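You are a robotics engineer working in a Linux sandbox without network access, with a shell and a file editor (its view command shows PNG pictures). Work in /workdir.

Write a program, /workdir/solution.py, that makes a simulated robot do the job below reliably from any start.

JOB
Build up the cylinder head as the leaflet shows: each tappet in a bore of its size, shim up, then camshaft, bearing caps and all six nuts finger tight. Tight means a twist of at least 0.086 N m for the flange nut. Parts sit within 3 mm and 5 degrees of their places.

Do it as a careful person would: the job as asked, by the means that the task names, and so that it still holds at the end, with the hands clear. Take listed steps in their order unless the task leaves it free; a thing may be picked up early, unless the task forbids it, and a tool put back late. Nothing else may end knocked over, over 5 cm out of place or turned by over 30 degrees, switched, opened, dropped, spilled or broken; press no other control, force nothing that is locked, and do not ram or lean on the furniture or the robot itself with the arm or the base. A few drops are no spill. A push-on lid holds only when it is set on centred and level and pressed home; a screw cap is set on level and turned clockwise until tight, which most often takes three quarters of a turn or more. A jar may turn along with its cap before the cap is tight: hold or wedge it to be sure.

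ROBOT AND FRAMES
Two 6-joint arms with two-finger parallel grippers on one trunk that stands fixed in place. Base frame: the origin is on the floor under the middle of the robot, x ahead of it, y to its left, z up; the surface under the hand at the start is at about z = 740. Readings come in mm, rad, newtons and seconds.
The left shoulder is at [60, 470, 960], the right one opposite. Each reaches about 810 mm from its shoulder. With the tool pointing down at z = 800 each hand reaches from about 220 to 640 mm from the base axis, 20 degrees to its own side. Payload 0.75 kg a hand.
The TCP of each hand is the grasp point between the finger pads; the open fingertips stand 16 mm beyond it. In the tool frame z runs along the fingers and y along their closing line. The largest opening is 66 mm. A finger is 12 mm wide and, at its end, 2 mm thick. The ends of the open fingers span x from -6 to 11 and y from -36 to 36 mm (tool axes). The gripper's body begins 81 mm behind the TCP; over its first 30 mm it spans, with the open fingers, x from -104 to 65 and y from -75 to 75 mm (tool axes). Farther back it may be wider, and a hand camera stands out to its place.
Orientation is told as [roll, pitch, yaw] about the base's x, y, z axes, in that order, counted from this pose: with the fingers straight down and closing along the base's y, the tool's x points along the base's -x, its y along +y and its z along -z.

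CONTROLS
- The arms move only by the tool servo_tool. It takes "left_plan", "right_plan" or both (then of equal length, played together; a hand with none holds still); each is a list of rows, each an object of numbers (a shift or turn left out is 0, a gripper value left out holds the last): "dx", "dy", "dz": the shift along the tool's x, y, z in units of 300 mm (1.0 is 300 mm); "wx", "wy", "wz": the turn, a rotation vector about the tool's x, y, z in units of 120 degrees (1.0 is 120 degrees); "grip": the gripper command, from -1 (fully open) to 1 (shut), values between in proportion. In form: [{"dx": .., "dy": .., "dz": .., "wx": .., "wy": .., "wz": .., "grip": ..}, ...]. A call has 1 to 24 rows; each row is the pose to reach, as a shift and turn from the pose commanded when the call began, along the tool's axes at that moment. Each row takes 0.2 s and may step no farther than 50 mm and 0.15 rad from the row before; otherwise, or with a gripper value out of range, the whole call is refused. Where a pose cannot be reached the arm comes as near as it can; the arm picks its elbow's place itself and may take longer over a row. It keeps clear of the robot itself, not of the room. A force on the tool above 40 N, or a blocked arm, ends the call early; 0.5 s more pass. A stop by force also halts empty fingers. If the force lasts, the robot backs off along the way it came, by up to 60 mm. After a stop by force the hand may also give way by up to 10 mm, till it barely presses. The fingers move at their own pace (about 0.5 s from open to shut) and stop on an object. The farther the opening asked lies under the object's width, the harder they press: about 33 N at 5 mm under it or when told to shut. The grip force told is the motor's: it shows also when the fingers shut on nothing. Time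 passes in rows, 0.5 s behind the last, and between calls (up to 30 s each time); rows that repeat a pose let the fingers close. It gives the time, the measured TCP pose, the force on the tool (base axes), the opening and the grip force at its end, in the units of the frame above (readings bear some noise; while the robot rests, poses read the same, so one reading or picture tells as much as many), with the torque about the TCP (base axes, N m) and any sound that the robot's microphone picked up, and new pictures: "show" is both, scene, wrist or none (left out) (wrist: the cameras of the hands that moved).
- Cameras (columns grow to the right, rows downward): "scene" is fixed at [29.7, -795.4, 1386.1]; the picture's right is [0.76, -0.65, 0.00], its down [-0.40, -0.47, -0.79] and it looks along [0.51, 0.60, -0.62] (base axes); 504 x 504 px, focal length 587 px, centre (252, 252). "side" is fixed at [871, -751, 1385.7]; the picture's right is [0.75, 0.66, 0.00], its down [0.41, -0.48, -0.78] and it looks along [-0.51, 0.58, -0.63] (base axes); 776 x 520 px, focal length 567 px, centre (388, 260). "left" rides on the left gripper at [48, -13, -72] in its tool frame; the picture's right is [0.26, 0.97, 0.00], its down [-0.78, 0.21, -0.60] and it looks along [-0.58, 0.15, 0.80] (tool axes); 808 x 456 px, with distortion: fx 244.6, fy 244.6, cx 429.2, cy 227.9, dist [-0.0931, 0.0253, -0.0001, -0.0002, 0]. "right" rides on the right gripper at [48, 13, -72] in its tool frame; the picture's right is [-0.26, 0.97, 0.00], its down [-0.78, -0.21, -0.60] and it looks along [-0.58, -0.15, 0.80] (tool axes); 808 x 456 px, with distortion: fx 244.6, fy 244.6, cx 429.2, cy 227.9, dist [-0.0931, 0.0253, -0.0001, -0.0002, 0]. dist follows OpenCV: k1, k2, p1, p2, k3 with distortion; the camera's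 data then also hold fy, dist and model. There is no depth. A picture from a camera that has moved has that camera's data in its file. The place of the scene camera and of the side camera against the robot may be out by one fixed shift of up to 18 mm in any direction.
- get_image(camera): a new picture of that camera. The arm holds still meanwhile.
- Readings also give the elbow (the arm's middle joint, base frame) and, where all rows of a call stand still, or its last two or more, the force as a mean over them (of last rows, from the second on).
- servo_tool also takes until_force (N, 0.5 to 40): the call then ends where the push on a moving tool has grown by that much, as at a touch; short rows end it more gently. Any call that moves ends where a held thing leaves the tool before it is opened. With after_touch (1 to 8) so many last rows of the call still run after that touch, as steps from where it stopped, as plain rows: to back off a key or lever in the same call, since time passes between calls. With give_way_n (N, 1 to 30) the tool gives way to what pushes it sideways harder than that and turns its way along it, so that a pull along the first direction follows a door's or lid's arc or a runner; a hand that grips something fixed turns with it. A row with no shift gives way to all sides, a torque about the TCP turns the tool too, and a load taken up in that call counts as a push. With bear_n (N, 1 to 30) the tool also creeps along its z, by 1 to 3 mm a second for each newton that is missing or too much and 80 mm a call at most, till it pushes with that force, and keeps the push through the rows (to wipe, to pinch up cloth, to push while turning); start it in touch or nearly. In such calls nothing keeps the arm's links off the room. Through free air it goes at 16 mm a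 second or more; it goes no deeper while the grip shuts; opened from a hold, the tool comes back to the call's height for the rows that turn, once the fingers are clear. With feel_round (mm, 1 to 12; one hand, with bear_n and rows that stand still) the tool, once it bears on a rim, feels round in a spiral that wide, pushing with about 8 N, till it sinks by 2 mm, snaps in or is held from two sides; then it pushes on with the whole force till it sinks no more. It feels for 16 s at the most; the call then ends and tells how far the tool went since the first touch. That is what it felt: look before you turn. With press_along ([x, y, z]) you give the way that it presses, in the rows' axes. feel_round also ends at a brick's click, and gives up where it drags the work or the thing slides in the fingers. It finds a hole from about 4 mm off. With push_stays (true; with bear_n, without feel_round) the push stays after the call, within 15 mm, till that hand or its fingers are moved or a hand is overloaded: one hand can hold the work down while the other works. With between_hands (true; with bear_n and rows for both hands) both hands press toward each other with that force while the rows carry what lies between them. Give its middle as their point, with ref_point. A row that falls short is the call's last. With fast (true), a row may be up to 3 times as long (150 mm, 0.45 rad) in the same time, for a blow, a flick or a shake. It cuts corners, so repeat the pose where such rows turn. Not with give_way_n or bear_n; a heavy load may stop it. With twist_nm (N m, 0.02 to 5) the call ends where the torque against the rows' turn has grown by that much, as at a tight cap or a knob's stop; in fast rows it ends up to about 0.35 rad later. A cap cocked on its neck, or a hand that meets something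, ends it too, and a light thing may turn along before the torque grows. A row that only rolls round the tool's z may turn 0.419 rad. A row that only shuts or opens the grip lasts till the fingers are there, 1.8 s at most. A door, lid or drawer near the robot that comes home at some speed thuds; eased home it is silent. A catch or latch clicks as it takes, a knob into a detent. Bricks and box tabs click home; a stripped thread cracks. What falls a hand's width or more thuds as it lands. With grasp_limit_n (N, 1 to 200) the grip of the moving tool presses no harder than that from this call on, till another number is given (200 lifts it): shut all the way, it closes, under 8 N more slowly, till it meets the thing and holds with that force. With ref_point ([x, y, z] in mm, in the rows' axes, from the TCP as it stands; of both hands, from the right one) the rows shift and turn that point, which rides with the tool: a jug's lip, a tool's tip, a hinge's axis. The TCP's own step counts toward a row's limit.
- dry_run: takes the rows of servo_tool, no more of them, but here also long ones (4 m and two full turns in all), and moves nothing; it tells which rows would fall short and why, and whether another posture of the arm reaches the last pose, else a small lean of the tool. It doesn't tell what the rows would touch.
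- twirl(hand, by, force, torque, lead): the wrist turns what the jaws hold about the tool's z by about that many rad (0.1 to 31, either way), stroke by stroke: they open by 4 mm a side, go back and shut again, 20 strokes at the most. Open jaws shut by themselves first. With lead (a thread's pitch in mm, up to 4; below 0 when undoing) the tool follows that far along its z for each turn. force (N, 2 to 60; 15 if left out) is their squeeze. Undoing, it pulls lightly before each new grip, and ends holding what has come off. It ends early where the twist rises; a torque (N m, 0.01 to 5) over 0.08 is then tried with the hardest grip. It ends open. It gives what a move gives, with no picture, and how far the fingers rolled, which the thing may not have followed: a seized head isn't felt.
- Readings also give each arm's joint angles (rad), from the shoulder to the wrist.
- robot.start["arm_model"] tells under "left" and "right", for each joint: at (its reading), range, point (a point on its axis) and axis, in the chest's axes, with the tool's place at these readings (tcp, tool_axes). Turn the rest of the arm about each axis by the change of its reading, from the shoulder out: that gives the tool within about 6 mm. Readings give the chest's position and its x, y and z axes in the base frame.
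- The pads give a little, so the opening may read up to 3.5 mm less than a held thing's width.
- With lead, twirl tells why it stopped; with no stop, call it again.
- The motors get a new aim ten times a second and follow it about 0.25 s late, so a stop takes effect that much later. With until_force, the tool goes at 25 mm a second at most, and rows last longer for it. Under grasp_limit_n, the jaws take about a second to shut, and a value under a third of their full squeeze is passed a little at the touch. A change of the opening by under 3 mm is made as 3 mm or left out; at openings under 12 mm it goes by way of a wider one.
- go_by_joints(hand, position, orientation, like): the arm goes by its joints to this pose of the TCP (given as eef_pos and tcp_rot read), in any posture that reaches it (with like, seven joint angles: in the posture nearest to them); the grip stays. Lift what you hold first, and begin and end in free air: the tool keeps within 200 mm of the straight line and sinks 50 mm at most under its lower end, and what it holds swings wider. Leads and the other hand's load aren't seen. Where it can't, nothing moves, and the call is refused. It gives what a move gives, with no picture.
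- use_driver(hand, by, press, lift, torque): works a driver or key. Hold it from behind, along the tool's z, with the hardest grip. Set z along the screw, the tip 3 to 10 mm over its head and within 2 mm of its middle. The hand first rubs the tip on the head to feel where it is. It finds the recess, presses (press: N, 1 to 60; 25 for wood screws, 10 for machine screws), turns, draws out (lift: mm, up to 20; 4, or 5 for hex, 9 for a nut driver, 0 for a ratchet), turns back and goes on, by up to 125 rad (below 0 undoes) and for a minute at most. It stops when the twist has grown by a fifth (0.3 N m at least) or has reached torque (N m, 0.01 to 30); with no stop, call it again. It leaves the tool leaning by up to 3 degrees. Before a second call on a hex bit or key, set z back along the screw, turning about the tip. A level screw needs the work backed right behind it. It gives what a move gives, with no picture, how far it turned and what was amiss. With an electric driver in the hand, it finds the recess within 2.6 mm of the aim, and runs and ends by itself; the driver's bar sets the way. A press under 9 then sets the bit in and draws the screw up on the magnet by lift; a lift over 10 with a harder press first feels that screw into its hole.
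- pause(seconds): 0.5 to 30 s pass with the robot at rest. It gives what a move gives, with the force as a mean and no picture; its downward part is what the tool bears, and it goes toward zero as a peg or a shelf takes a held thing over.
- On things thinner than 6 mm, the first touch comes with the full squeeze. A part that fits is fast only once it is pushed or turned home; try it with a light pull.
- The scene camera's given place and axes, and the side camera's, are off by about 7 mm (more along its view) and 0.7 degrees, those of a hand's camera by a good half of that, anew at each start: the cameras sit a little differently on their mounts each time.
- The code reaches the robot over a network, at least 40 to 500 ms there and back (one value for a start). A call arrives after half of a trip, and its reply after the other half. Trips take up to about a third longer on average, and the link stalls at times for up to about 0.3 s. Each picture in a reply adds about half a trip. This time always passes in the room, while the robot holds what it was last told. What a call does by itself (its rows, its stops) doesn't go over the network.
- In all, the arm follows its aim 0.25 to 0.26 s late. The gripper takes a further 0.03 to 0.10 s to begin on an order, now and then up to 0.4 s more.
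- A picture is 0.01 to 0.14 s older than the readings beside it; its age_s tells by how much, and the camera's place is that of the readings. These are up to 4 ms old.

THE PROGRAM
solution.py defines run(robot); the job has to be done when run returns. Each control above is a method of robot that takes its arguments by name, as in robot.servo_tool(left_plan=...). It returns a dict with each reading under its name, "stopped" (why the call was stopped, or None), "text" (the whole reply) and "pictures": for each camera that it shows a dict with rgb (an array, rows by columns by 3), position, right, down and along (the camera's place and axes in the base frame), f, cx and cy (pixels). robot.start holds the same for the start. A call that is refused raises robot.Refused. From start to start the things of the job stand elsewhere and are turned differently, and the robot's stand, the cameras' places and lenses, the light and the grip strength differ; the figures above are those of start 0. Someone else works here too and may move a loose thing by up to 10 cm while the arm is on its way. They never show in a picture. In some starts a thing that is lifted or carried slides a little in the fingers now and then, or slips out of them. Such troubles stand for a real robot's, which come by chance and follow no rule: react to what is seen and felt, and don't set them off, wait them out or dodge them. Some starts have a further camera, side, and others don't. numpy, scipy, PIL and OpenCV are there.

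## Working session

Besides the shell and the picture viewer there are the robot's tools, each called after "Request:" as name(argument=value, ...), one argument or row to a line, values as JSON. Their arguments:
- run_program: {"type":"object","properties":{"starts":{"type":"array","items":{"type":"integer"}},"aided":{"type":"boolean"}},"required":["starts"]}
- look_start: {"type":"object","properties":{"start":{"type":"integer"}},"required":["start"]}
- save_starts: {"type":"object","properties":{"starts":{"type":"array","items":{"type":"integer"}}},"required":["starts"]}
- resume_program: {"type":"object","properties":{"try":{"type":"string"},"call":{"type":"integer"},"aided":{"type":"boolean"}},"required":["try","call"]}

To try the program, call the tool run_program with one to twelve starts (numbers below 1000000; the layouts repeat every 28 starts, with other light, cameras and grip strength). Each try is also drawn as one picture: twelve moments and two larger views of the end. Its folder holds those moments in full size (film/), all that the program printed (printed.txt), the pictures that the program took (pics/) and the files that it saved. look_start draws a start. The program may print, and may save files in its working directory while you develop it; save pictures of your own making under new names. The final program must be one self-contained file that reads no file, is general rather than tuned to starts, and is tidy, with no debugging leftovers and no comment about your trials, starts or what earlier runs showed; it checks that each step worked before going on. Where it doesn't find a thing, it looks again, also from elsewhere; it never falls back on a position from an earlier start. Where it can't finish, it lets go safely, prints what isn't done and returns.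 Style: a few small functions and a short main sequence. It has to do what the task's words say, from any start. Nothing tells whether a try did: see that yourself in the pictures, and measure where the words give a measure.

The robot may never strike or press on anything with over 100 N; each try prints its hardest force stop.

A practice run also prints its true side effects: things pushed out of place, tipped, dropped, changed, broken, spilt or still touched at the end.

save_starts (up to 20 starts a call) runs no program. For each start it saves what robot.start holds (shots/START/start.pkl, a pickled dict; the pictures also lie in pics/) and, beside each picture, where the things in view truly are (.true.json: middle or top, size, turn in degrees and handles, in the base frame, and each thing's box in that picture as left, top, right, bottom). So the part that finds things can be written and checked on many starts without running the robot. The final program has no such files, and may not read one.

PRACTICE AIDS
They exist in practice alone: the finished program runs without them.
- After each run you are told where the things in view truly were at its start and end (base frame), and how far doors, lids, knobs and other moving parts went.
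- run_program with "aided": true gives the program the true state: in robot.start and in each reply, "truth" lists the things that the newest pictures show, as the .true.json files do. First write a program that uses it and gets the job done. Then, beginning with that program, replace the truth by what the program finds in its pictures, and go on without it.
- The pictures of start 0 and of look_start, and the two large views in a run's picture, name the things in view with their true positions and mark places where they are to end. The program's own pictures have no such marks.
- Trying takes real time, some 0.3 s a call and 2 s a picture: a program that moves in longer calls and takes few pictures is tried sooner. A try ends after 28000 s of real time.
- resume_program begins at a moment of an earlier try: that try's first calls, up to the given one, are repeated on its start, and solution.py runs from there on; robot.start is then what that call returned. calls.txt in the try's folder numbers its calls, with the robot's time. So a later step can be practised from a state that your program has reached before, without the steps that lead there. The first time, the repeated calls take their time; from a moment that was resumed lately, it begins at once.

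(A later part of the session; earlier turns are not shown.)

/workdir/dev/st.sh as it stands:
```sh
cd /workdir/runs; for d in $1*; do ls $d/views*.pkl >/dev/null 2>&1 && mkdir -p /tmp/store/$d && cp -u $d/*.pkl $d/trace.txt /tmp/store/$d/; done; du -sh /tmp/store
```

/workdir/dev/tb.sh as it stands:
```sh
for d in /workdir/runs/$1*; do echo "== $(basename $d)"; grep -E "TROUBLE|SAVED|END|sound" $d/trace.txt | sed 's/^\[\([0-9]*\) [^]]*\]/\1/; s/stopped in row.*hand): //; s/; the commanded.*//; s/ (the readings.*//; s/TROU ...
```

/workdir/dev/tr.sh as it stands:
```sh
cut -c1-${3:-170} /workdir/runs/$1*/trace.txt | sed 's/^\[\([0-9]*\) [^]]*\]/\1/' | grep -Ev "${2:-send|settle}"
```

Request:
run_program(
  starts=[14,11,24,21,3,7,12,16,22,1,23,199],
  aided=true,
)

```text
start 14: the program ran to its end; ended at 2613 s after 1311 calls; force stops 0; side effects: none; picture: runs/053_start14/film.png
truly, at the start (base frame, mm): large tappet middle [611.0, 257.0, 757.0], turned -74.0 degrees; small tappet middle [631.0, 189.0, 757.0], turned -74.0 degrees; large tappet middle [571.0, 172.0, 757.0], turned -74.0 degrees; small tappet middle [670.0, 274.0, 757.0], turned -74.0 degrees; large tappet middle [551.0, 239.0, 757.0], turned -74.0 degrees; small tappet middle [690.0, 207.0, 757.0], turned -74.0 degrees; camshaft middle [430.0, -67.0, 780.0], turned -90.0 degrees; bearing cap middle [545.0, -381.0, 754.0], turned -89.0 degrees; bearing cap middle [546.0, -439.0, 754.0], turned -89.0 degrees; bearing cap middle [547.0, -497.0, 754.0], turned -89.0 degrees; flange nut middle [466.0, -382.0, 750.0], turned -89.0 degrees; flange nut middle [420.0, -383.0, 750.0], turned -89.0 degrees; flange nut middle [467.0, -440.0, 750.0], turned -89.0 degrees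; flange nut middle [421.0, -441.0, 750.0], turned -89.0 degrees; flange nut middle [468.0, -498.0, 750.0], turned -89.0 degrees; flange nut middle [422.0, -499.0, 750.0], turned -89.0 degrees
truly, at the end (base frame, mm): large tappet middle [600.0, 8.0, 811.0], turned -73.0 degrees; small tappet middle [600.0, -228.0, 811.0], turned -4.0 degrees; large tappet middle [600.0, -176.0, 811.0], turned -3.0 degrees; small tappet middle [600.0, -44.0, 811.0], turned -23.0 degrees; large tappet middle [600.0, -84.0, 811.0], turned -21.0 degrees; small tappet middle [600.0, -136.0, 811.0], turned -67.0 degrees; camshaft middle [600.0, -92.0, 842.0], turned -90.0 degrees; bearing cap middle [600.0, -202.0, 852.0], turned -90.0 degrees; bearing cap middle [600.0, -109.0, 852.0], turned -90.0 degrees; bearing cap middle [600.0, -18.0, 852.0], turned 90.0 degrees; flange nut middle [623.0, -202.0, 868.0], turned 179.0 degrees; flange nut middle [623.0, -110.0, 868.0], turned 12.0 degrees; flange nut middle [623.0, -18.0, 868.0], turned -112.0 degrees; flange nut middle [577.0, -202.0, 868.0], turned 169.0 degrees; flange nut middle [577.0, -110.0, 868.0], turned 168.0 degrees; flange nut middle [577.0, -18.0, 868.0], turned 16.0 degrees

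start 11: the program ran to its end; ended at 2725 s after 1353 calls; force stops 0; side effects: none; picture: runs/053_start11/film.png
truly, at the start (base frame, mm): large tappet middle [531.0, 259.0, 757.0], turned -71.0 degrees; small tappet middle [554.0, 193.0, 757.0], turned -71.0 degrees; large tappet middle [496.0, 173.0, 757.0], turned -71.0 degrees; small tappet middle [590.0, 279.0, 757.0], turned -71.0 degrees; large tappet middle [473.0, 239.0, 757.0], turned -71.0 degrees; small tappet middle [613.0, 213.0, 757.0], turned -71.0 degrees; camshaft middle [458.0, -117.0, 780.0], turned -91.0 degrees; bearing cap middle [628.0, -371.0, 754.0], turned -98.0 degrees; bearing cap middle [620.0, -429.0, 754.0], turned -98.0 degrees; bearing cap middle [612.0, -486.0, 754.0], turned -98.0 degrees; flange nut middle [550.0, -361.0, 750.0], turned -98.0 degrees; flange nut middle [504.0, -355.0, 750.0], turned -98.0 degrees; flange nut middle [542.0, -418.0, 750.0], turned -98.0 degrees; flange nut middle [496.0, -412.0, 750.0], turned -98.0 degrees; flange nut middle [534.0, -476.0, 750.0], turned -98.0 degrees; flange nut middle [488.0, -469.0, 750.0], turned -98.0 degrees
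truly, at the end (base frame, mm): large tappet middle [600.0, 8.0, 811.0], turned -161.0 degrees; small tappet middle [600.0, -228.0, 811.0], turned 23.0 degrees; large tappet middle [600.0, -176.0, 811.0], turned 177.0 degrees; small tappet middle [600.0, -44.0, 811.0], turned -17.0 degrees; large tappet middle [600.0, -84.0, 811.0], turned -15.0 degrees; small tappet middle [600.0, -136.0, 811.0], turned 9.0 degrees; camshaft middle [600.0, -92.0, 842.0], turned -90.0 degrees; bearing cap middle [600.0, -202.0, 852.0], turned -90.0 degrees; bearing cap middle [600.0, -111.0, 852.0], turned -90.0 degrees; bearing cap middle [600.0, -19.0, 852.0], turned -90.0 degrees; flange nut middle [623.0, -202.0, 868.0], turned 0.0 degrees; flange nut middle [623.0, -110.0, 868.0], turned 0.0 degrees; flange nut middle [623.0, -18.0, 868.0], turned 12.0 degrees; flange nut middle [577.0, -202.0, 868.0], turned 171.0 degrees; flange nut middle [577.0, -110.0, 868.0], turned 0.0 degrees; flange nut middle [577.0, -18.0, 868.0], turned -179.0 degrees

start 24: the program ran to its end; ended at 2464 s after 1184 calls; force stops 0; side effects: none; picture: runs/053_start24/film.png
truly, at the start (base frame, mm): large tappet middle [446.0, 215.0, 757.0], turned -78.0 degrees; small tappet middle [461.0, 146.0, 757.0], turned -78.0 degrees; large tappet middle [400.0, 133.0, 757.0], turned -78.0 degrees; small tappet middle [507.0, 227.0, 757.0], turned -78.0 degrees; large tappet middle [386.0, 202.0, 757.0], turned -78.0 degrees; small tappet middle [521.0, 159.0, 757.0], turned -78.0 degrees; camshaft middle [284.0, -154.0, 780.0], turned -103.0 degrees; bearing cap middle [513.0, -390.0, 754.0], turned -95.0 degrees; bearing cap middle [508.0, -447.0, 754.0], turned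 -95.0 degrees; bearing cap middle [503.0, -505.0, 754.0], turned -95.0 degrees; flange nut middle [434.0, -383.0, 750.0], turned -95.0 degrees; flange nut middle [388.0, -379.0, 750.0], turned -95.0 degrees; flange nut middle [429.0, -440.0, 750.0], turned -95.0 degrees; flange nut middle [383.0, -436.0, 750.0], turned -95.0 degrees; flange nut middle [424.0, -498.0, 750.0], turned -95.0 degrees; flange nut middle [378.0, -494.0, 750.0], turned -95.0 degrees
truly, at the end (base frame, mm): large tappet middle [450.0, -42.0, 811.0], turned -44.0 degrees; small tappet middle [450.0, -278.0, 811.0], turned -22.0 degrees; large tappet middle [450.0, -226.0, 811.0], turned 163.0 degrees; small tappet middle [450.0, -94.0, 811.0], turned -44.0 degrees; large tappet middle [450.0, -134.0, 811.0], turned 25.0 degrees; small tappet middle [450.0, -186.0, 811.0], turned -70.0 degrees; camshaft middle [450.0, -141.0, 842.0], turned -90.0 degrees; bearing cap middle [450.0, -252.0, 852.0], turned -90.0 degrees; bearing cap middle [450.0, -161.0, 852.0], turned -90.0 degrees; bearing cap middle [450.0, -68.0, 852.0], turned -90.0 degrees; flange nut middle [473.0, -252.0, 868.0], turned 91.0 degrees; flange nut middle [473.0, -160.0, 868.0], turned 61.0 degrees; flange nut middle [473.0, -68.0, 868.0], turned -170.0 degrees; flange nut middle [427.0, -252.0, 868.0], turned 22.0 degrees; flange nut middle [427.0, -68.0, 868.0], turned 170.0 degrees; flange nut middle [427.0, -160.0, 868.0], turned 21.0 degrees

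start 21: the program ran to its end; ended at 2624 s after 1225 calls; force stops 1, the hardest at 49 N; side effects: none; picture: runs/053_start21/film.png
truly, at the start (base frame, mm): large tappet middle [633.0, 400.0, 757.0], turned -96.0 degrees; small tappet middle [625.0, 331.0, 757.0], turned -96.0 degrees; large tappet middle [564.0, 338.0, 757.0], turned -96.0 degrees; small tappet middle [695.0, 393.0, 757.0], turned -96.0 degrees; large tappet middle [572.0, 407.0, 757.0], turned -96.0 degrees; small tappet middle [687.0, 324.0, 757.0], turned -96.0 degrees; camshaft middle [464.0, 7.0, 780.0], turned -91.0 degrees; bearing cap middle [610.0, -254.0, 754.0], turned -101.0 degrees; bearing cap middle [599.0, -311.0, 754.0], turned -101.0 degrees; bearing cap middle [588.0, -368.0, 754.0], turned -101.0 degrees; flange nut middle [533.0, -239.0, 750.0], turned -101.0 degrees; flange nut middle [488.0, -230.0, 750.0], turned -101.0 degrees; flange nut middle [522.0, -296.0, 750.0], turned -101.0 degrees; flange nut middle [477.0, -287.0, 750.0], turned -101.0 degrees; flange nut middle [511.0, -353.0, 750.0], turned -101.0 degrees; flange nut middle [466.0, -344.0, 750.0], turned -101.0 degrees
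truly, at the end (base frame, mm): large tappet middle [600.0, 66.0, 811.0], turned -112.0 degrees; small tappet middle [600.0, -78.0, 811.0], turned -117.0 degrees; large tappet middle [600.0, -26.0, 811.0], turned 176.0 degrees; small tappet middle [600.0, 106.0, 811.0], turned -119.0 degrees; large tappet middle [600.0, 158.0, 811.0], turned 152.0 degrees; small tappet middle [600.0, 14.0, 811.0], turned -113.0 degrees; camshaft middle [600.0, 58.0, 842.0], turned -90.0 degrees; bearing cap middle [600.0, -53.0, 852.0], turned -90.0 degrees; bearing cap middle [600.0, 39.0, 852.0], turned 90.0 degrees; bearing cap middle [600.0, 132.0, 852.0], turned 90.0 degrees; flange nut middle [623.0, -52.0, 868.0], turned -48.0 degrees; flange nut middle [623.0, 40.0, 868.0], turned -57.0 degrees; flange nut middle [623.0, 132.0, 868.0], turned -57.0 degrees; flange nut middle [577.0, -52.0, 868.0], turned -178.0 degrees; flange nut middle [577.0, 132.0, 868.0], turned 52.0 degrees; flange nut middle [577.0, 40.0, 868.0], turned -20.0 degrees

start 3: the program ran to its end; ended at 2297 s after 1158 calls; force stops 1, the hardest at 40 N; side effects: none; picture: runs/053_start3/film.png
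truly, at the start (base frame, mm): large tappet middle [411.0, 238.0, 757.0], turned -75.0 degrees; small tappet middle [429.0, 170.0, 757.0], turned -75.0 degrees; large tappet middle [369.0, 154.0, 757.0], turned -75.0 degrees; small tappet middle [470.0, 254.0, 757.0], turned -75.0 degrees; large tappet middle [351.0, 222.0, 757.0], turned -75.0 degrees; small tappet middle [489.0, 187.0, 757.0], turned -75.0 degrees; camshaft middle [361.0, -143.0, 780.0], turned -92.0 degrees; bearing cap middle [500.0, -387.0, 754.0], turned -59.0 degrees; bearing cap middle [530.0, -437.0, 754.0], turned -59.0 degrees; bearing cap middle [560.0, -487.0, 754.0], turned -59.0 degrees; flange nut middle [432.0, -428.0, 750.0], turned -59.0 degrees; flange nut middle [393.0, -452.0, 750.0], turned -59.0 degrees; flange nut middle [462.0, -478.0, 750.0], turned -59.0 degrees; flange nut middle [423.0, -501.0, 750.0], turned -59.0 degrees; flange nut middle [492.0, -527.0, 750.0], turned -59.0 degrees; flange nut middle [453.0, -551.0, 750.0], turned -59.0 degrees
truly, at the end (base frame, mm): large tappet middle [500.0, -84.0, 811.0], turned -176.0 degrees; small tappet middle [500.0, -44.0, 811.0], turned 152.0 degrees; large tappet middle [500.0, -176.0, 811.0], turned 160.0 degrees; small tappet middle [500.0, -136.0, 811.0], turned -30.0 degrees; large tappet middle [500.0, 8.0, 811.0], turned 26.0 degrees; small tappet middle [500.0, -228.0, 811.0], turned -51.0 degrees; camshaft middle [500.0, -92.0, 842.0], turned -90.0 degrees; bearing cap middle [500.0, -202.0, 852.0], turned -90.0 degrees; bearing cap middle [500.0, -110.0, 852.0], turned -91.0 degrees; bearing cap middle [500.0, -19.0, 852.0], turned -90.0 degrees; flange nut middle [523.0, -202.0, 868.0], turned 167.0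 degrees; flange nut middle [523.0, -110.0, 868.0], turned 88.0 degrees; flange nut middle [523.0, -18.0, 868.0], turned -120.0 degrees; flange nut middle [477.0, -202.0, 868.0], turned 79.0 degrees; flange nut middle [477.0, -110.0, 868.0], turned 78.0 degrees; flange nut middle [477.0, -18.0, 868.0], turned -112.0 degrees

start 7: the program ran to its end; ended at 2650 s after 1204 calls; force stops 0; side effects: none; picture: runs/053_start7/film.png
truly, at the start (base frame, mm): large tappet middle [388.0, 378.0, 757.0], turned -80.0 degrees; small tappet middle [401.0, 309.0, 757.0], turned -80.0 degrees; large tappet middle [340.0, 298.0, 757.0], turned -80.0 degrees; small tappet middle [449.0, 389.0, 757.0], turned -80.0 degrees; large tappet middle [327.0, 367.0, 757.0], turned -80.0 degrees; small tappet middle [462.0, 320.0, 757.0], turned -80.0 degrees; camshaft middle [365.0, 62.0, 780.0], turned -89.0 degrees; bearing cap middle [527.0, -175.0, 754.0], turned -72.0 degrees; bearing cap middle [546.0, -230.0, 754.0], turned -72.0 degrees; bearing cap middle [564.0, -285.0, 754.0], turned -72.0 degrees; flange nut middle [452.0, -200.0, 750.0], turned -72.0 degrees; flange nut middle [409.0, -215.0, 750.0], turned -72.0 degrees; flange nut middle [471.0, -255.0, 750.0], turned -72.0 degrees; flange nut middle [427.0, -270.0, 750.0], turned -72.0 degrees; flange nut middle [489.0, -310.0, 750.0], turned -72.0 degrees; flange nut middle [445.0, -325.0, 750.0], turned -72.0 degrees
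truly, at the end (base frame, mm): large tappet middle [500.0, 66.0, 811.0], turned 31.0 degrees; small tappet middle [500.0, -78.0, 811.0], turned -139.0 degrees; large tappet middle [500.0, -26.0, 811.0], turned 21.0 degrees; small tappet middle [500.0, 106.0, 811.0], turned -105.0 degrees; large tappet middle [500.0, 158.0, 811.0], turned 32.0 degrees; small tappet middle [500.0, 14.0, 811.0], turned -124.0 degrees; camshaft middle [500.0, 59.0, 842.0], turned -90.0 degrees; bearing cap middle [500.0, -53.0, 852.0], turned -90.0 degrees; bearing cap middle [500.0, 39.0, 852.0], turned 90.0 degrees; bearing cap middle [500.0, 133.0, 852.0], turned 90.0 degrees; flange nut middle [523.0, -52.0, 868.0], turned 7.0 degrees; flange nut middle [523.0, 40.0, 868.0], turned 9.0 degrees; flange nut middle [523.0, 132.0, 868.0], turned -11.0 degrees; flange nut middle [477.0, -52.0, 868.0], turned 178.0 degrees; flange nut middle [477.0, 40.0, 868.0], turned -113.0 degrees; flange nut middle [477.0, 132.0, 868.0], turned -102.0 degrees

start 12: the program ran to its end; ended at 2709 s after 1233 calls; force stops 0; side effects: none; picture: runs/053_start12/film.png
truly, at the start (base frame, mm): large tappet middle [539.0, 359.0, 757.0], turned -70.0 degrees; small tappet middle [562.0, 293.0, 757.0], turned -70.0 degrees; large tappet middle [504.0, 272.0, 757.0], turned -70.0 degrees; small tappet middle [597.0, 379.0, 757.0], turned -70.0 degrees; large tappet middle [480.0, 338.0, 757.0], turned -70.0 degrees; small tappet middle [621.0, 313.0, 757.0], turned -70.0 degrees; camshaft middle [413.0, 6.0, 780.0], turned -95.0 degrees; bearing cap middle [681.0, -296.0, 754.0], turned -122.0 degrees; bearing cap middle [650.0, -345.0, 754.0], turned -122.0 degrees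; bearing cap middle [619.0, -394.0, 754.0], turned -122.0 degrees; flange nut middle [615.0, -254.0, 750.0], turned -122.0 degrees; flange nut middle [576.0, -229.0, 750.0], turned -122.0 degrees; flange nut middle [584.0, -303.0, 750.0], turned -122.0 degrees; flange nut middle [545.0, -278.0, 750.0], turned -122.0 degrees; flange nut middle [553.0, -352.0, 750.0], turned -122.0 degrees; flange nut middle [514.0, -327.0, 750.0], turned -122.0 degrees
truly, at the end (base frame, mm): large tappet middle [600.0, 108.0, 811.0], turned -33.0 degrees; small tappet middle [600.0, -128.0, 811.0], turned -88.0 degrees; large tappet middle [600.0, -76.0, 811.0], turned -61.0 degrees; small tappet middle [600.0, 56.0, 811.0], turned -47.0 degrees; large tappet middle [600.0, 16.0, 811.0], turned 174.0 degrees; small tappet middle [600.0, -36.0, 811.0], turned -12.0 degrees; camshaft middle [600.0, 8.0, 842.0], turned -90.0 degrees; bearing cap middle [600.0, -102.0, 852.0], turned -90.0 degrees; bearing cap middle [600.0, -11.0, 852.0], turned -90.0 degrees; bearing cap middle [600.0, 81.0, 852.0], turned 90.0 degrees; flange nut middle [623.0, -10.0, 868.0], turned -169.0 degrees; flange nut middle [623.0, -102.0, 868.0], turned -179.0 degrees; flange nut middle [577.0, -102.0, 868.0], turned -59.0 degrees; flange nut middle [623.0, 82.0, 868.0], turned -67.0 degrees; flange nut middle [577.0, 82.0, 868.0], turned -49.0 degrees; flange nut middle [577.0, -10.0, 868.0], turned -178.0 degrees

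start 16: the program ran to its end; ended at 2635 s after 1253 calls; force stops 0; side effects: none; picture: runs/053_start16/film.png
truly, at the start (base frame, mm): large tappet middle [451.0, 213.0, 757.0], turned -72.0 degrees; small tappet middle [473.0, 147.0, 757.0], turned -72.0 degrees; large tappet middle [415.0, 127.0, 757.0], turned -72.0 degrees; small tappet middle [510.0, 233.0, 757.0], turned -72.0 degrees; large tappet middle [393.0, 194.0, 757.0], turned -72.0 degrees; small tappet middle [532.0, 166.0, 757.0], turned -72.0 degrees; camshaft middle [392.0, -115.0, 780.0], turned -86.0 degrees; bearing cap middle [533.0, -384.0, 754.0], turned -78.0 degrees; bearing cap middle [545.0, -441.0, 754.0], turned -78.0 degrees; bearing cap middle [557.0, -498.0, 754.0], turned -78.0 degrees; flange nut middle [456.0, -400.0, 750.0], turned -78.0 degrees; flange nut middle [411.0, -410.0, 750.0], turned -78.0 degrees; flange nut middle [468.0, -457.0, 750.0], turned -78.0 degrees; flange nut middle [423.0, -466.0, 750.0], turned -78.0 degrees; flange nut middle [479.0, -514.0, 750.0], turned -78.0 degrees; flange nut middle [434.0, -523.0, 750.0], turned -78.0 degrees
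truly, at the end (base frame, mm): large tappet middle [550.0, -84.0, 811.0], turned -47.0 degrees; small tappet middle [550.0, -228.0, 811.0], turned -37.0 degrees; large tappet middle [550.0, -176.0, 811.0], turned -177.0 degrees; small tappet middle [550.0, -44.0, 811.0], turned -169.0 degrees; large tappet middle [550.0, 8.0, 811.0], turned -24.0 degrees; small tappet middle [550.0, -136.0, 811.0], turned -33.0 degrees; camshaft middle [550.0, -92.0, 842.0], turned -90.0 degrees; bearing cap middle [550.0, -202.0, 852.0], turned -91.0 degrees; bearing cap middle [550.0, -111.0, 852.0], turned -90.0 degrees; bearing cap middle [549.0, -19.0, 852.0], turned 90.0 degrees; flange nut middle [573.0, -202.0, 868.0], turned 64.0 degrees; flange nut middle [573.0, -110.0, 868.0], turned -148.0 degrees; flange nut middle [573.0, -18.0, 868.0], turned -116.0 degrees; flange nut middle [527.0, -202.0, 868.0], turned 153.0 degrees; flange nut middle [527.0, -110.0, 868.0], turned 62.0 degrees; flange nut middle [527.0, -18.0, 868.0], turned 61.0 degrees

start 22: the program ran to its end; ended at 2462 s after 1155 calls; force stops 0; side effects: none; picture: runs/053_start22/film.png
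truly, at the start (base frame, mm): large tappet middle [466.0, 200.0, 757.0], turned -80.0 degrees; small tappet middle [478.0, 131.0, 757.0], turned -80.0 degrees; large tappet middle [417.0, 120.0, 757.0], turned -80.0 degrees; small tappet middle [527.0, 211.0, 757.0], turned -80.0 degrees; large tappet middle [405.0, 189.0, 757.0], turned -80.0 degrees; small tappet middle [539.0, 142.0, 757.0], turned -80.0 degrees; camshaft middle [284.0, -102.0, 780.0], turned -87.0 degrees; bearing cap middle [553.0, -355.0, 754.0], turned -92.0 degrees; bearing cap middle [551.0, -413.0, 754.0], turned -92.0 degrees; bearing cap middle [549.0, -471.0, 754.0], turned -92.0 degrees; flange nut middle [474.0, -352.0, 750.0], turned -92.0 degrees; flange nut middle [428.0, -351.0, 750.0], turned -92.0 degrees; flange nut middle [472.0, -410.0, 750.0], turned -92.0 degrees; flange nut middle [426.0, -409.0, 750.0], turned -92.0 degrees; flange nut middle [470.0, -468.0, 750.0], turned -92.0 degrees; flange nut middle [424.0, -467.0, 750.0], turned -92.0 degrees
truly, at the end (base frame, mm): large tappet middle [450.0, 8.0, 811.0], turned -79.0 degrees; small tappet middle [450.0, -228.0, 811.0], turned -83.0 degrees; large tappet middle [450.0, -176.0, 811.0], turned 66.0 degrees; small tappet middle [450.0, -44.0, 811.0], turned -126.0 degrees; large tappet middle [450.0, -84.0, 811.0], turned -35.0 degrees; small tappet middle [450.0, -136.0, 811.0], turned -96.0 degrees; camshaft middle [450.0, -91.0, 842.0], turned -90.0 degrees; bearing cap middle [450.0, -202.0, 852.0], turned -91.0 degrees; bearing cap middle [450.0, -111.0, 852.0], turned -90.0 degrees; bearing cap middle [450.0, -18.0, 852.0], turned -90.0 degrees; flange nut middle [473.0, -202.0, 868.0], turned 28.0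 degrees; flange nut middle [473.0, -110.0, 868.0], turned 86.0 degrees; flange nut middle [473.0, -18.0, 868.0], turned -163.0 degrees; flange nut middle [427.0, -202.0, 868.0], turned 18.0 degrees; flange nut middle [427.0, -18.0, 868.0], turned 67.0 degrees; flange nut middle [427.0, -110.0, 868.0], turned 78.0 degrees

start 1: the program ran to its end; ended at 2450 s after 1179 calls; force stops 0; side effects: none; picture: runs/053_start1/film.png
truly, at the start (base frame, mm): large tappet middle [408.0, 280.0, 757.0], turned -100.0 degrees; small tappet middle [396.0, 211.0, 757.0], turned -100.0 degrees; large tappet middle [335.0, 222.0, 757.0], turned -100.0 degrees; small tappet middle [469.0, 269.0, 757.0], turned -100.0 degrees; large tappet middle [347.0, 291.0, 757.0], turned -100.0 degrees; small tappet middle [457.0, 200.0, 757.0], turned -100.0 degrees; camshaft middle [543.0, -148.0, 763.0], turned -94.0 degrees; bearing cap middle [450.0, -435.0, 754.0], turned -118.0 degrees; bearing cap middle [422.0, -486.0, 754.0], turned -118.0 degrees; bearing cap middle [395.0, -537.0, 754.0], turned -118.0 degrees; flange nut middle [380.0, -397.0, 750.0], turned -118.0 degrees; flange nut middle [340.0, -375.0, 750.0], turned -118.0 degrees; flange nut middle [353.0, -448.0, 750.0], turned -118.0 degrees; flange nut middle [312.0, -426.0, 750.0], turned -118.0 degrees; flange nut middle [325.0, -499.0, 750.0], turned -118.0 degrees; flange nut middle [285.0, -478.0, 750.0], turned -118.0 degrees
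truly, at the end (base frame, mm): large tappet middle [400.0, -84.0, 811.0], turned 120.0 degrees; small tappet middle [400.0, -136.0, 811.0], turned -16.0 degrees; large tappet middle [400.0, -176.0, 811.0], turned -120.0 degrees; small tappet middle [400.0, -44.0, 811.0], turned -45.0 degrees; large tappet middle [400.0, 8.0, 811.0], turned 20.0 degrees; small tappet middle [400.0, -228.0, 811.0], turned -109.0 degrees; camshaft middle [400.0, -92.0, 842.0], turned -90.0 degrees; bearing cap middle [400.0, -203.0, 852.0], turned -90.0 degrees; bearing cap middle [399.0, -110.0, 852.0], turned -90.0 degrees; bearing cap middle [400.0, -19.0, 852.0], turned 90.0 degrees; flange nut middle [423.0, -110.0, 868.0], turned 154.0 degrees; flange nut middle [423.0, -202.0, 868.0], turned -27.0 degrees; flange nut middle [377.0, -202.0, 868.0], turned -38.0 degrees; flange nut middle [423.0, -18.0, 868.0], turned 122.0 degrees; flange nut middle [377.0, -18.0, 868.0], turned 34.0 degrees; flange nut middle [377.0, -110.0, 868.0], turned 83.0 degrees

start 23: the program ran to its end; ended at 2788 s after 1265 calls; force stops 0; side effects: none; picture: runs/053_start23/film.png
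truly, at the start (base frame, mm): large tappet middle [658.0, 279.0, 757.0], turned -128.0 degrees; small tappet middle [615.0, 224.0, 757.0], turned -128.0 degrees; large tappet middle [566.0, 262.0, 757.0], turned -128.0 degrees; small tappet middle [707.0, 241.0, 757.0], turned -128.0 degrees; large tappet middle [609.0, 317.0, 757.0], turned -128.0 degrees; small tappet middle [664.0, 186.0, 757.0], turned -128.0 degrees; camshaft middle [434.0, -86.0, 780.0], turned -92.0 degrees; bearing cap middle [647.0, -371.0, 754.0], turned -102.0 degrees; bearing cap middle [634.0, -427.0, 754.0], turned -102.0 degrees; bearing cap middle [622.0, -484.0, 754.0], turned -102.0 degrees; flange nut middle [570.0, -354.0, 750.0], turned -102.0 degrees; flange nut middle [525.0, -344.0, 750.0], turned -102.0 degrees; flange nut middle [557.0, -410.0, 750.0], turned -102.0 degrees; flange nut middle [512.0, -400.0, 750.0], turned -102.0 degrees; flange nut middle [545.0, -467.0, 750.0], turned -102.0 degrees; flange nut middle [500.0, -457.0, 750.0], turned -102.0 degrees
truly, at the end (base frame, mm): large tappet middle [600.0, -34.0, 811.0], turned -140.0 degrees; small tappet middle [600.0, -86.0, 811.0], turned -123.0 degrees; large tappet middle [600.0, -126.0, 811.0], turned -68.0 degrees; small tappet middle [600.0, 6.0, 811.0], turned -151.0 degrees; large tappet middle [600.0, 58.0, 811.0], turned 144.0 degrees; small tappet middle [600.0, -178.0, 811.0], turned -97.0 degrees; camshaft middle [600.0, -42.0, 842.0], turned -90.0 degrees; bearing cap middle [600.0, -153.0, 852.0], turned -90.0 degrees; bearing cap middle [599.0, -61.0, 852.0], turned -90.0 degrees; bearing cap middle [600.0, 31.0, 852.0], turned 90.0 degrees; flange nut middle [623.0, -152.0, 868.0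], turned -180.0 degrees; flange nut middle [623.0, -60.0, 868.0], turned -168.0 degrees; flange nut middle [577.0, -152.0, 868.0], turned -10.0 degrees; flange nut middle [623.0, 32.0, 868.0], turned 17.0 degrees; flange nut middle [577.0, 32.0, 868.0], turned -119.0 degrees; flange nut middle [577.0, -60.0, 868.0], turned 1.0 degrees

start 199: the program ran to its end; ended at 2751 s after 1343 calls; force stops 0; side effects: none; picture: runs/053_start199/film.png
truly, at the start (base frame, mm): large tappet middle [411.0, 238.0, 757.0], turned -75.0 degrees; small tappet middle [429.0, 170.0, 757.0], turned -75.0 degrees; large tappet middle [369.0, 154.0, 757.0], turned -75.0 degrees; small tappet middle [470.0, 254.0, 757.0], turned -75.0 degrees; large tappet middle [351.0, 222.0, 757.0], turned -75.0 degrees; small tappet middle [489.0, 187.0, 757.0], turned -75.0 degrees; camshaft middle [361.0, -143.0, 780.0], turned -92.0 degrees; bearing cap middle [500.0, -387.0, 754.0], turned -59.0 degrees; bearing cap middle [530.0, -437.0, 754.0], turned -59.0 degrees; bearing cap middle [560.0, -487.0, 754.0], turned -59.0 degrees; flange nut middle [432.0, -428.0, 750.0], turned -59.0 degrees; flange nut middle [393.0, -452.0, 750.0], turned -59.0 degrees; flange nut middle [462.0, -478.0, 750.0], turned -59.0 degrees; flange nut middle [423.0, -501.0, 750.0], turned -59.0 degrees; flange nut middle [492.0, -527.0, 750.0], turned -59.0 degrees; flange nut middle [453.0, -551.0, 750.0], turned -59.0 degrees
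truly, at the end (base frame, mm): large tappet middle [500.0, -176.0, 811.0], turned 25.0 degrees; small tappet middle [500.0, -228.0, 811.0], turned -153.0 degrees; large tappet middle [500.0, 8.0, 811.0], turned 17.0 degrees; small tappet middle [500.0, -44.0, 811.0], turned 78.0 degrees; large tappet middle [500.0, -84.0, 811.0], turned -15.0 degrees; small tappet middle [500.0, -136.0, 811.0], turned -54.0 degrees; camshaft middle [500.0, -92.0, 842.0], turned -90.0 degrees; bearing cap middle [500.0, -201.0, 852.0], turned -90.0 degrees; bearing cap middle [500.0, -110.0, 852.0], turned -90.0 degrees; bearing cap middle [500.0, -18.0, 852.0], turned -90.0 degrees; flange nut middle [523.0, -202.0, 868.0], turned -128.0 degrees; flange nut middle [523.0, -110.0, 868.0], turned 84.0 degrees; flange nut middle [523.0, -18.0, 868.0], turned -108.0 degrees; flange nut middle [477.0, -202.0, 868.0], turned 83.0 degrees; flange nut middle [477.0, -110.0, 868.0], turned -139.0 degrees; flange nut middle [477.0, -18.0, 868.0], turned -108.0 degrees
```

```bash
cd /workdir; sh dev/st.sh 053; sh dev/tb.sh 053 | cut -c1-230; grep -h "SHARED" runs/053*/trace.txt | cut -c1-150
```

```text
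7.7G	/tmp/store
== 053_start1
#f #0 #1 #2 #3 #4 #5 #6 #7 #8 #9 [578 flange nut has turned] #10 [677 flange nut has turned] #11 #12 #13 #14 #15 [1179 END 0] 
== 053_start11
#f #0 [265 TROUBLE no way to bring the large tappet to its place] #1 #2 #3 #4 #5 #6 #7 #8 #9 #10 #11 #12 #13 #14 [1244 flange nut has turned] #15 [1353 END 0] 
== 053_start12
#f #0 #1 [124 large tappet is not where it was] #2 #3 #4 #5 #6 #7 #8 #9 #10 #11 #12 #13 #14 #15 [1233 END 0] 
== 053_start14
#f #0 #1 #2 #3 #4 #5 #6 #7 #8 #9 [711 flange nut has turned] #10 #11 [916 flange nut has turned] #12 #13 #14 #15 [1311 END 0] 
== 053_start16
#f #0 #1 #2 #3 [227 small tappet is not where it was] #4 #5 [386 TROUBLE with both the held thing left the tool] [411 held thing left the tool] #6 #7 #8 [559 held thing left the tool] #9 #10 [744 flange nut has turned] #11 #12 #13
== 053_start199
#f [70 held thing left the tool] #0 #1 #2 #3 #4 [507 held thing left the tool] #5 #6 #7 #8 #9 #10 #11 [946 flange nut has turned] #12 #13 #14 [1239 flange nut has turned] #15 [1343 END 0] 
== 053_start21
#f #0 #1 #2 #3 #4 #5 #6 #7 #8 #9 [550 flange nut has turned] #10 [718 force on the tool passed its limit at 49 N] #11 #12 #13 #14 #15 [1225 END 0] 
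== 053_start22
#f [60 large tappet is not where it was] #0 #1 #2 #3 #4 #5 #6 #7 #8 #9 #10 #11 #12 #13 [954 flange nut has turned] #14 #15 [1155 END 0] 
== 053_start23
#f [114 large tappet has slid in the fingers] [144 TROUBLE no way to bring the large tappet to its place] [160 TROUBLE no way to bring the large tappet to its place] [169 TROUBLE no way to bring the large tappet to its place] [178
== 053_start24
#f #0 #1 #2 #3 [285 small tappet has turned] [292 small tappet has turned] #4 [375 held thing left the tool] #5 #6 #7 #8 #9 #10 #11 #12 #13 [979 flange nut is not where it was] #14 #15 [1184 END 0] 
== 053_start3
#f #0 #1 #2 [163 small tappet is not where it was] #3 #4 #5 #6 #7 #8 #9 [559 flange nut has turned] #10 #11 [757 flange nut has turned] [818 force on the tool passed its limit at 40 N] #12 #13 [955 flange nut has turned] #14 [1063
== 053_start7
#f #0 #1 #2 #3 #4 #5 #6 #7 #8 #9 #10 #11 [758 flange nut has turned] #12 [890 flange nut has turned] #13 #14 [1087 flange nut has turned] [1095 flange nut has turned] #15 [1204 END 0] 
[396 639s c154] PLAN camshaft SHARED [542.6 -164.2 759.9] [inf, inf] [None, None]
[546 875s c112] PLAN camshaft SHARED [454.2 -140.3 780.5] [3.2, 0.49] [-20, 15]
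[371 644s c57] PLAN camshaft SHARED [410.5 -8.6 779.8] [1.11, 0.98] [-30, 15]
[506 785s c96] PLAN camshaft SHARED [432 -83 779.1] [4.18, 0.53] [15, -15]
[358 594s c86] PLAN camshaft SHARED [393.9 -136.1 778.7] [1.69, 0.25] [-25, -15]
[420 707s c111] PLAN camshaft SHARED [413.9 -152.6 785.2] [1.62, 0.83] [-30, 30]
[554 891s c107] PLAN camshaft SHARED [355.5 -164.8 778.9] [1.2, 0.26] [-30, 15]
[300 502s c56] PLAN camshaft SHARED [467.7 -8.3 779.8] [0.64, 1.3] [15, -35]
[382 627s c110] PLAN camshaft SHARED [285.1 -123.8 779.1] [0.53, 0.34] [-25, 15]
[447 825s c134] PLAN camshaft SHARED [434.9 -108.5 780.2] [1.95, 0.69] [-20, -15]
[418 656s c104] PLAN camshaft SHARED [283.9 -172.4 778.6] [1.28, 0.45] [-30, 15]
[369 530s c86] PLAN camshaft SHARED [356 -163 777.8] [1.17, 0.27] [20, 15]
[328 557s c67] PLAN camshaft SHARED [367.9 42.2 780] [0.28, 0.38] [15, -20]
```

```bash
cd /workdir && sh dev/tb.sh 053_start23; sh dev/tb.sh 053_start16; cat dev/tb.sh dev/dt.sh; sh dev/dt.sh 053_start23 100 215 "send\|centre\|lower \|cross\|head (" | cut -c1-230 | head -70
```

```text
== 053_start23
#f [114 large tappet has slid in the fingers] [144 TROUBLE no way to bring the large tappet to its place] [160 TROUBLE no way to bring the large tappet to its place] [169 TROUBLE no way to bring the large tappet to its place] [178 TROUBLE no way to bring the large tappet to its place] #0 #1 #2 #3 #4 #5 #6 #7 #8 #9 #10 #11 [845 flange nut has turned] #12 #13 #14 #15 [1265 END 0] 
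== 053_start16
#f #0 #1 #2 #3 [227 small tappet is not where it was] #4 #5 [386 TROUBLE with both the held thing left the tool] [411 held thing left the tool] #6 #7 #8 [559 held thing left the tool] #9 #10 [744 flange nut has turned] #11 #12 #13 #14 #15 [1253 END 0] 
for d in /workdir/runs/$1*; do echo "== $(basename $d)"; grep -E "TROUBLE|SAVED|END|sound" $d/trace.txt | sed 's/^\[\([0-9]*\) [^]]*\]/\1/; s/stopped in row.*hand): //; s/; the commanded.*//; s/ (the readings.*//; s/TROUBLE the //; s/SAVED seat\([0-9]*\) .*/#\1/; s/SAVED found.*/#f/' | awk '/#/{printf "%s ",$2; next} {printf "[%s] ",$0} END{print ""}'; done
# detailed trace: sh dt.sh RUN from to [exclude]
sh /workdir/dev/tr.sh $1 "${4:-xxxx}" 400 | awk -v a=$2 -v b=$3 '$1>=a && $1<=b' | sed 's/  */ /g; s/send \(.\)[a-z]* /\1/; s/\.0\([],]\)/\1/g; s/stopped in row.*hand): //; s/; the commanded.*//; s/, / /g' | cut -c1-135grep: Unmatched ( or \(
```

```bash
cd /workdir && cat dev/tr.sh; grep -v "send\|centre\|lower \|cross\|head (" runs/053_start23/trace.txt | awk '{n=substr($1,2)+0} n>=60 && n<=215' | cut -c1-210 | head -80
```

```text
cut -c1-${3:-170} /workdir/runs/$1*/trace.txt | sed 's/^\[\([0-9]*\) [^]]*\]/\1/' | grep -Ev "${2:-send|settle}"
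[60 140s c39] locate (72, 1.0) [0 0 -0 -1.3 0.3 0.7]
[63 144s c39] locate (72, 1.0) [-0 0 -0 0.3 0.1 0.2]
[66 147s c39] locate (72, 1.0) [-0 0 0 -0.2 -0.1 -0.4]
[66 147s c39] grasp error [-0.2 0.3 0.2 -0.3 0.2 -0.8] TRUE [566.0, 262.0, 757.0] yaw -128.0 tilt 0 off [ 3.4 -4.7  0.8]
[67 149s c39] shut 31.6 33.0
[69 151s c39] in hand (72, 1.0) [0.1 -0.3 0.1 0.4 0 0.9] w 31.6 lean 0.36 TRUE [566.0, 261.0, 793.0] yaw -128.0 tilt 0 off [ 2.4 -4.3 -0.3]
[69 151s c40] STOP relay [568.8 -17.7 813.5] lean 0.0 0 hand 34.63 35.0
[75 174s c40] in hand (71, 0.99) [0.3 -0.2 0.2 0.5 -0 0.6] w 31.6 lean 0.51 TRUE [565.0, -13.0, 849.0] yaw -83.0 tilt 0 off [ 2.2 -4.   0.9]
[77 176s c40] in hand (72, 1.0) [0.6 -0.1 0.4 0.5 -0.1 0.7] w 31.6 lean 0.44 TRUE [566.0, -14.0, 832.0] yaw -83.0 tilt 0 off [ 2.1 -4.   1.6]
[94 196s c40] in hand (72, 1.0) [0.6 0.5 0.4 0.5 -0 0.8] w 31.6 lean 0.28 TRUE [568.0, -14.0, 828.0] yaw -83.0 tilt 0 off [ 2.3 -4.1 -0.2]
[94 196s c40] lowered [0.7 -0.2 0.6]
[96 200s c45] PLAN large tappet [570.2 -18.1 814.5] right 5.54 tilt 30  
[104 226s c45] locate (88, 0.96) [0 0 0 -0.3 0.3 -0.2]
[107 229s c45] locate (74, 0.8) [-0 -0 0 -0 0.3 0.5]
[111 234s c45] locate (78, 0.83) [-0 -0.1 0.1 0.3 -0 0.1]
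[111 234s c45] grasp error [-0.2 -0.2 -0.1 -1.9 0.9 -1.9] TRUE [568.0, -14.0, 827.0] yaw -83.0 tilt 0 off [ 1.9 -3.7  1.4]
[112 236s c45] shut 31.6 33.0
[114 238s c46] in hand (82, 0.88) [0.5 0.4 -0.3 4.2 0 2.5] w 31.6 lean 0.71 TRUE [567.0, -17.0, 860.0] yaw -82.0 tilt 1 off [ 1.1 -4.2 -1. ]
[114 238s c46] TROUBLE the large tappet has slid in the fingers
[115 238s c49] PLAN large tappet [569.5 -20.3 847.2] right 5.55 tilt 30  
[115 238s c50] STOP seat [601.6 -129.7 809.2] lean 9.0 1 hand 28.98 29.41
[119 248s c50] in hand (78, 0.84) [-0.1 0.2 0.1 -0 0 0.1] w 31.6 lean 9.02 TRUE [599.0, -125.0, 852.0] yaw -68.0 tilt 9 off [ 1.3 -3.2  0.6]
[121 251s c50] in hand (82, 0.88) [0.2 -0.1 -0.1 -0.1 -0 0.1] w 31.6 lean 8.61 TRUE [598.0, -125.0, 834.0] yaw -67.0 tilt 9 off [ 2.  -3.2  0.4]
[122 251s c50] in hand (83, 0.89) [0.2 -0.1 -0.1 -0.1 -0 0.1] w 31.6 lean 8.59 TRUE [598.0, -125.0, 834.0] yaw -67.0 tilt 9 off [ 1.9 -3.2  0.3]
[129 259s c51] in hand (73, 0.86) [-0.3 -0.7 0.2 0.1 0 0.3] w 31.6 lean 9.76 TRUE [599.0, -125.0, 821.0] yaw -67.0 tilt 10 off [ 1.7 -2.7 -0.5]
[129 259s c51] lowered [0 -0.6 -1.5]
[132 264s c51] inspect (68, 0.75) [-10.8 0.9 1.6 -0.2 -0.8 8.9] TRUE [599.0, -125.0, 820.0] yaw -68.0 tilt 11 off [ 1.5 -3.4  0.3]
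[144 284s c51] inspect (72, 1.0) [-9.3 0.1 2.8 -0.3 -4.4 0.1] TRUE [600.0, -126.0, 811.0] yaw -68.0 tilt 0 off [ 2.8 -5.6  0.6]
[144 284s c56] PLAN large tappet [604.2 -133.3 798.3] left inf tilt 0  
[144 284s c56] LOST large tappet [604.2 -133.3 798.3] TRUE [600.0, -126.0, 811.0] yaw -68.0 tilt 0 off [ 2.8 -5.6  0.6]
[144 284s c56] TROUBLE no way to bring the large tappet to its place
[149 296s c60] found large tappet (39, 0.71) 11.65 [597.9 -133.3 817.2] 2.33 TRUE [600.0, -126.0, 811.0] yaw -68.0 tilt 0 off [-2.1 -7.3  6.2]
[151 304s c60] LOST large tappet [597.5 -133.7 803.7] TRUE [600.0, -126.0, 811.0] yaw -68.0 tilt 0 off [-2.1 -7.3  6.2]
[152 304s c63] NOT IDENTIFIED
[154 310s c68] found large tappet (63, 0.77) 20.1 [600.9 -129.8 812.1] 0.6 TRUE [600.0, -126.0, 811.0] yaw -68.0 tilt 0 off [ 0.9 -3.8  1.1]
[156 318s c68] LOST large tappet [600.9 -129.7 798.6] TRUE [600.0, -126.0, 811.0] yaw -68.0 tilt 0 off [ 0.9 -3.8  1.1]
[157 318s c70] IDENTIFIED (45, 0.76) 13.35 [600 -131.7 814.5] 2.26 TRUE [600.0, -126.0, 811.0] yaw -68.0 tilt 0 off [-0.  -5.7  3.5]
[160 324s c70] inspect (39, 0.97) [-1.2 1.4 0.1 -1.9 -2.5 2.9] TRUE [600.0, -126.0, 811.0] yaw -68.0 tilt 0 off [ 0.  -6.   3.6]
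[160 324s c75] PLAN large tappet [599.7 -132.3 801.1] left inf tilt 0  
[160 324s c75] LOST large tappet [599.7 -132.3 801.1] TRUE [600.0, -126.0, 811.0] yaw -68.0 tilt 0 off [ 0.  -6.   3.6]
[160 324s c75] TROUBLE no way to bring the large tappet to its place
[163 333s c80] found large tappet (63, 0.88) 21.28 [600.7 -129.6 811.9] 0.93 TRUE [600.0, -126.0, 811.0] yaw -68.0 tilt 0 off [ 0.7 -3.6  0.9]
[165 341s c80] LOST large tappet [600.5 -129.5 798.4] TRUE [600.0, -126.0, 811.0] yaw -68.0 tilt 0 off [ 0.7 -3.6  0.9]
[166 341s c82] IDENTIFIED (45, 0.76) 13.51 [599.6 -131.7 814.5] 2.31 TRUE [600.0, -126.0, 811.0] yaw -68.0 tilt 0 off [-0.4 -5.7  3.5]
[169 347s c83] inspect (37, 1.0) [-1 1.4 0.2 -2 -2.5 2.9] TRUE [600.0, -126.0, 811.0] yaw -68.0 tilt 0 off [-0.1 -6.   3.6]
[169 347s c88] PLAN large tappet [599.6 -132.2 801.1] left inf tilt 0  
[169 347s c88] LOST large tappet [599.6 -132.2 801.1] TRUE [600.0, -126.0, 811.0] yaw -68.0 tilt 0 off [-0.1 -6.   3.6]
[169 347s c88] TROUBLE no way to bring the large tappet to its place
[172 356s c92] found large tappet (63, 0.77) 19.0 [600.6 -129.7 812.8] 0.46 TRUE [600.0, -126.0, 811.0] yaw -68.0 tilt 0 off [ 0.6 -3.7  1.8]
[174 364s c92] LOST large tappet [600.5 -129.6 799.3] TRUE [600.0, -126.0, 811.0] yaw -68.0 tilt 0 off [ 0.6 -3.7  1.8]
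[175 364s c94] IDENTIFIED (44, 0.72) 12.69 [599.6 -132.1 814.9] 2.37 TRUE [600.0, -126.0, 811.0] yaw -68.0 tilt 0 off [-0.4 -6.1  3.9]
[178 369s c95] inspect (38, 1.0) [-1.9 1.1 0.2 -1.9 -3.2 3.3] TRUE [600.0, -126.0, 811.0] yaw -68.0 tilt 0 off [-0.1 -6.5  4. ]
[178 369s c99] PLAN large tappet [599.7 -132.9 801.5] left inf tilt 0  
[178 369s c99] LOST large tappet [599.7 -132.9 801.5] TRUE [600.0, -126.0, 811.0] yaw -68.0 tilt 0 off [-0.1 -6.5  4. ]
[178 369s c99] TROUBLE no way to bring the large tappet to its place
[181 378s c104] found large tappet (62, 0.76) 19.37 [601.8 -129.3 812.2] 0.1 TRUE [600.0, -126.0, 811.0] yaw -68.0 tilt 0 off [ 1.8 -3.3  1.2]
[183 387s c104] LOST large tappet [601.8 -129.3 798.7] TRUE [600.0, -126.0, 811.0] yaw -68.0 tilt 0 off [ 1.8 -3.3  1.2]
[184 387s c107] IDENTIFIED (45, 0.76) 13.18 [599.5 -131.6 814.6] 2.29 TRUE [600.0, -126.0, 811.0] yaw -68.0 tilt 0 off [-0.5 -5.6  3.6]
[187 393s c107] inspect (37, 1.0) [0.2 -0.1 -0 0 -0.1 -0.1] TRUE [600.0, -126.0, 811.0] yaw -68.0 tilt 0 off [ 1.5 -3.9  0.6]
[187 393s c107] SAVED seat0 187
[187 393s c110] PLAN large tappet [662.1 275.8 743.4] left 3.63 tilt 50  
[192 408s c111] locate (89, 0.93) [0.1 -0 0 0.1 -1.6 1.7]
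[195 412s c111] locate (88, 0.92) [0 -0 0.1 0.1 0 0]
[199 416s c111] locate (58, 0.6) [0.1 -0.2 -0.4 0.1 0.1 -0.2]
[199 416s c111] grasp error [0.3 -0.7 0.6 -0.1 -0.8 -0.2] TRUE [658.0, 279.0, 757.0] yaw -128.0 tilt 0 off [ 3.1 -4.3  1.5]
[200 418s c111] shut 31.3 33.0
[202 420s c111] in hand (75, 0.82) [0.3 1.5 -0.3 0.5 0.1 0.6] w 31.3 lean 1.01 TRUE [659.0, 279.0, 792.0] yaw -128.0 tilt 0 off [ 3.1 -4.8  0.7]
[202 420s c111] STOP seat [601.8 -37.7 806.2] lean 0.0 0 hand 49.48 50.0
[206 428s c111] in hand (71, 0.78) [0.2 1.6 -0.2 0.6 0.2 0.4] w 31.3 lean 0.25 TRUE [599.0, -33.0, 852.0] yaw -138.0 tilt 1 off [ 1.7 -4.7  0.6]
[208 431s c112] in hand (79, 0.87) [0.2 1.4 -0.2 0.6 0.1 0.3] w 31.3 lean 0.27 TRUE [601.0, -34.0, 836.0] yaw -138.0 tilt 1 off [ 0.6 -4.2  0.7]
[209 431s c112] in hand (78, 0.86) [0.2 1.4 -0.2 0.6 0.1 0.3] w 31.3 lean 0.32 TRUE [601.0, -34.0, 836.0] yaw -138.0 tilt 1 off [ 0.6 -4.3  0.6]
```

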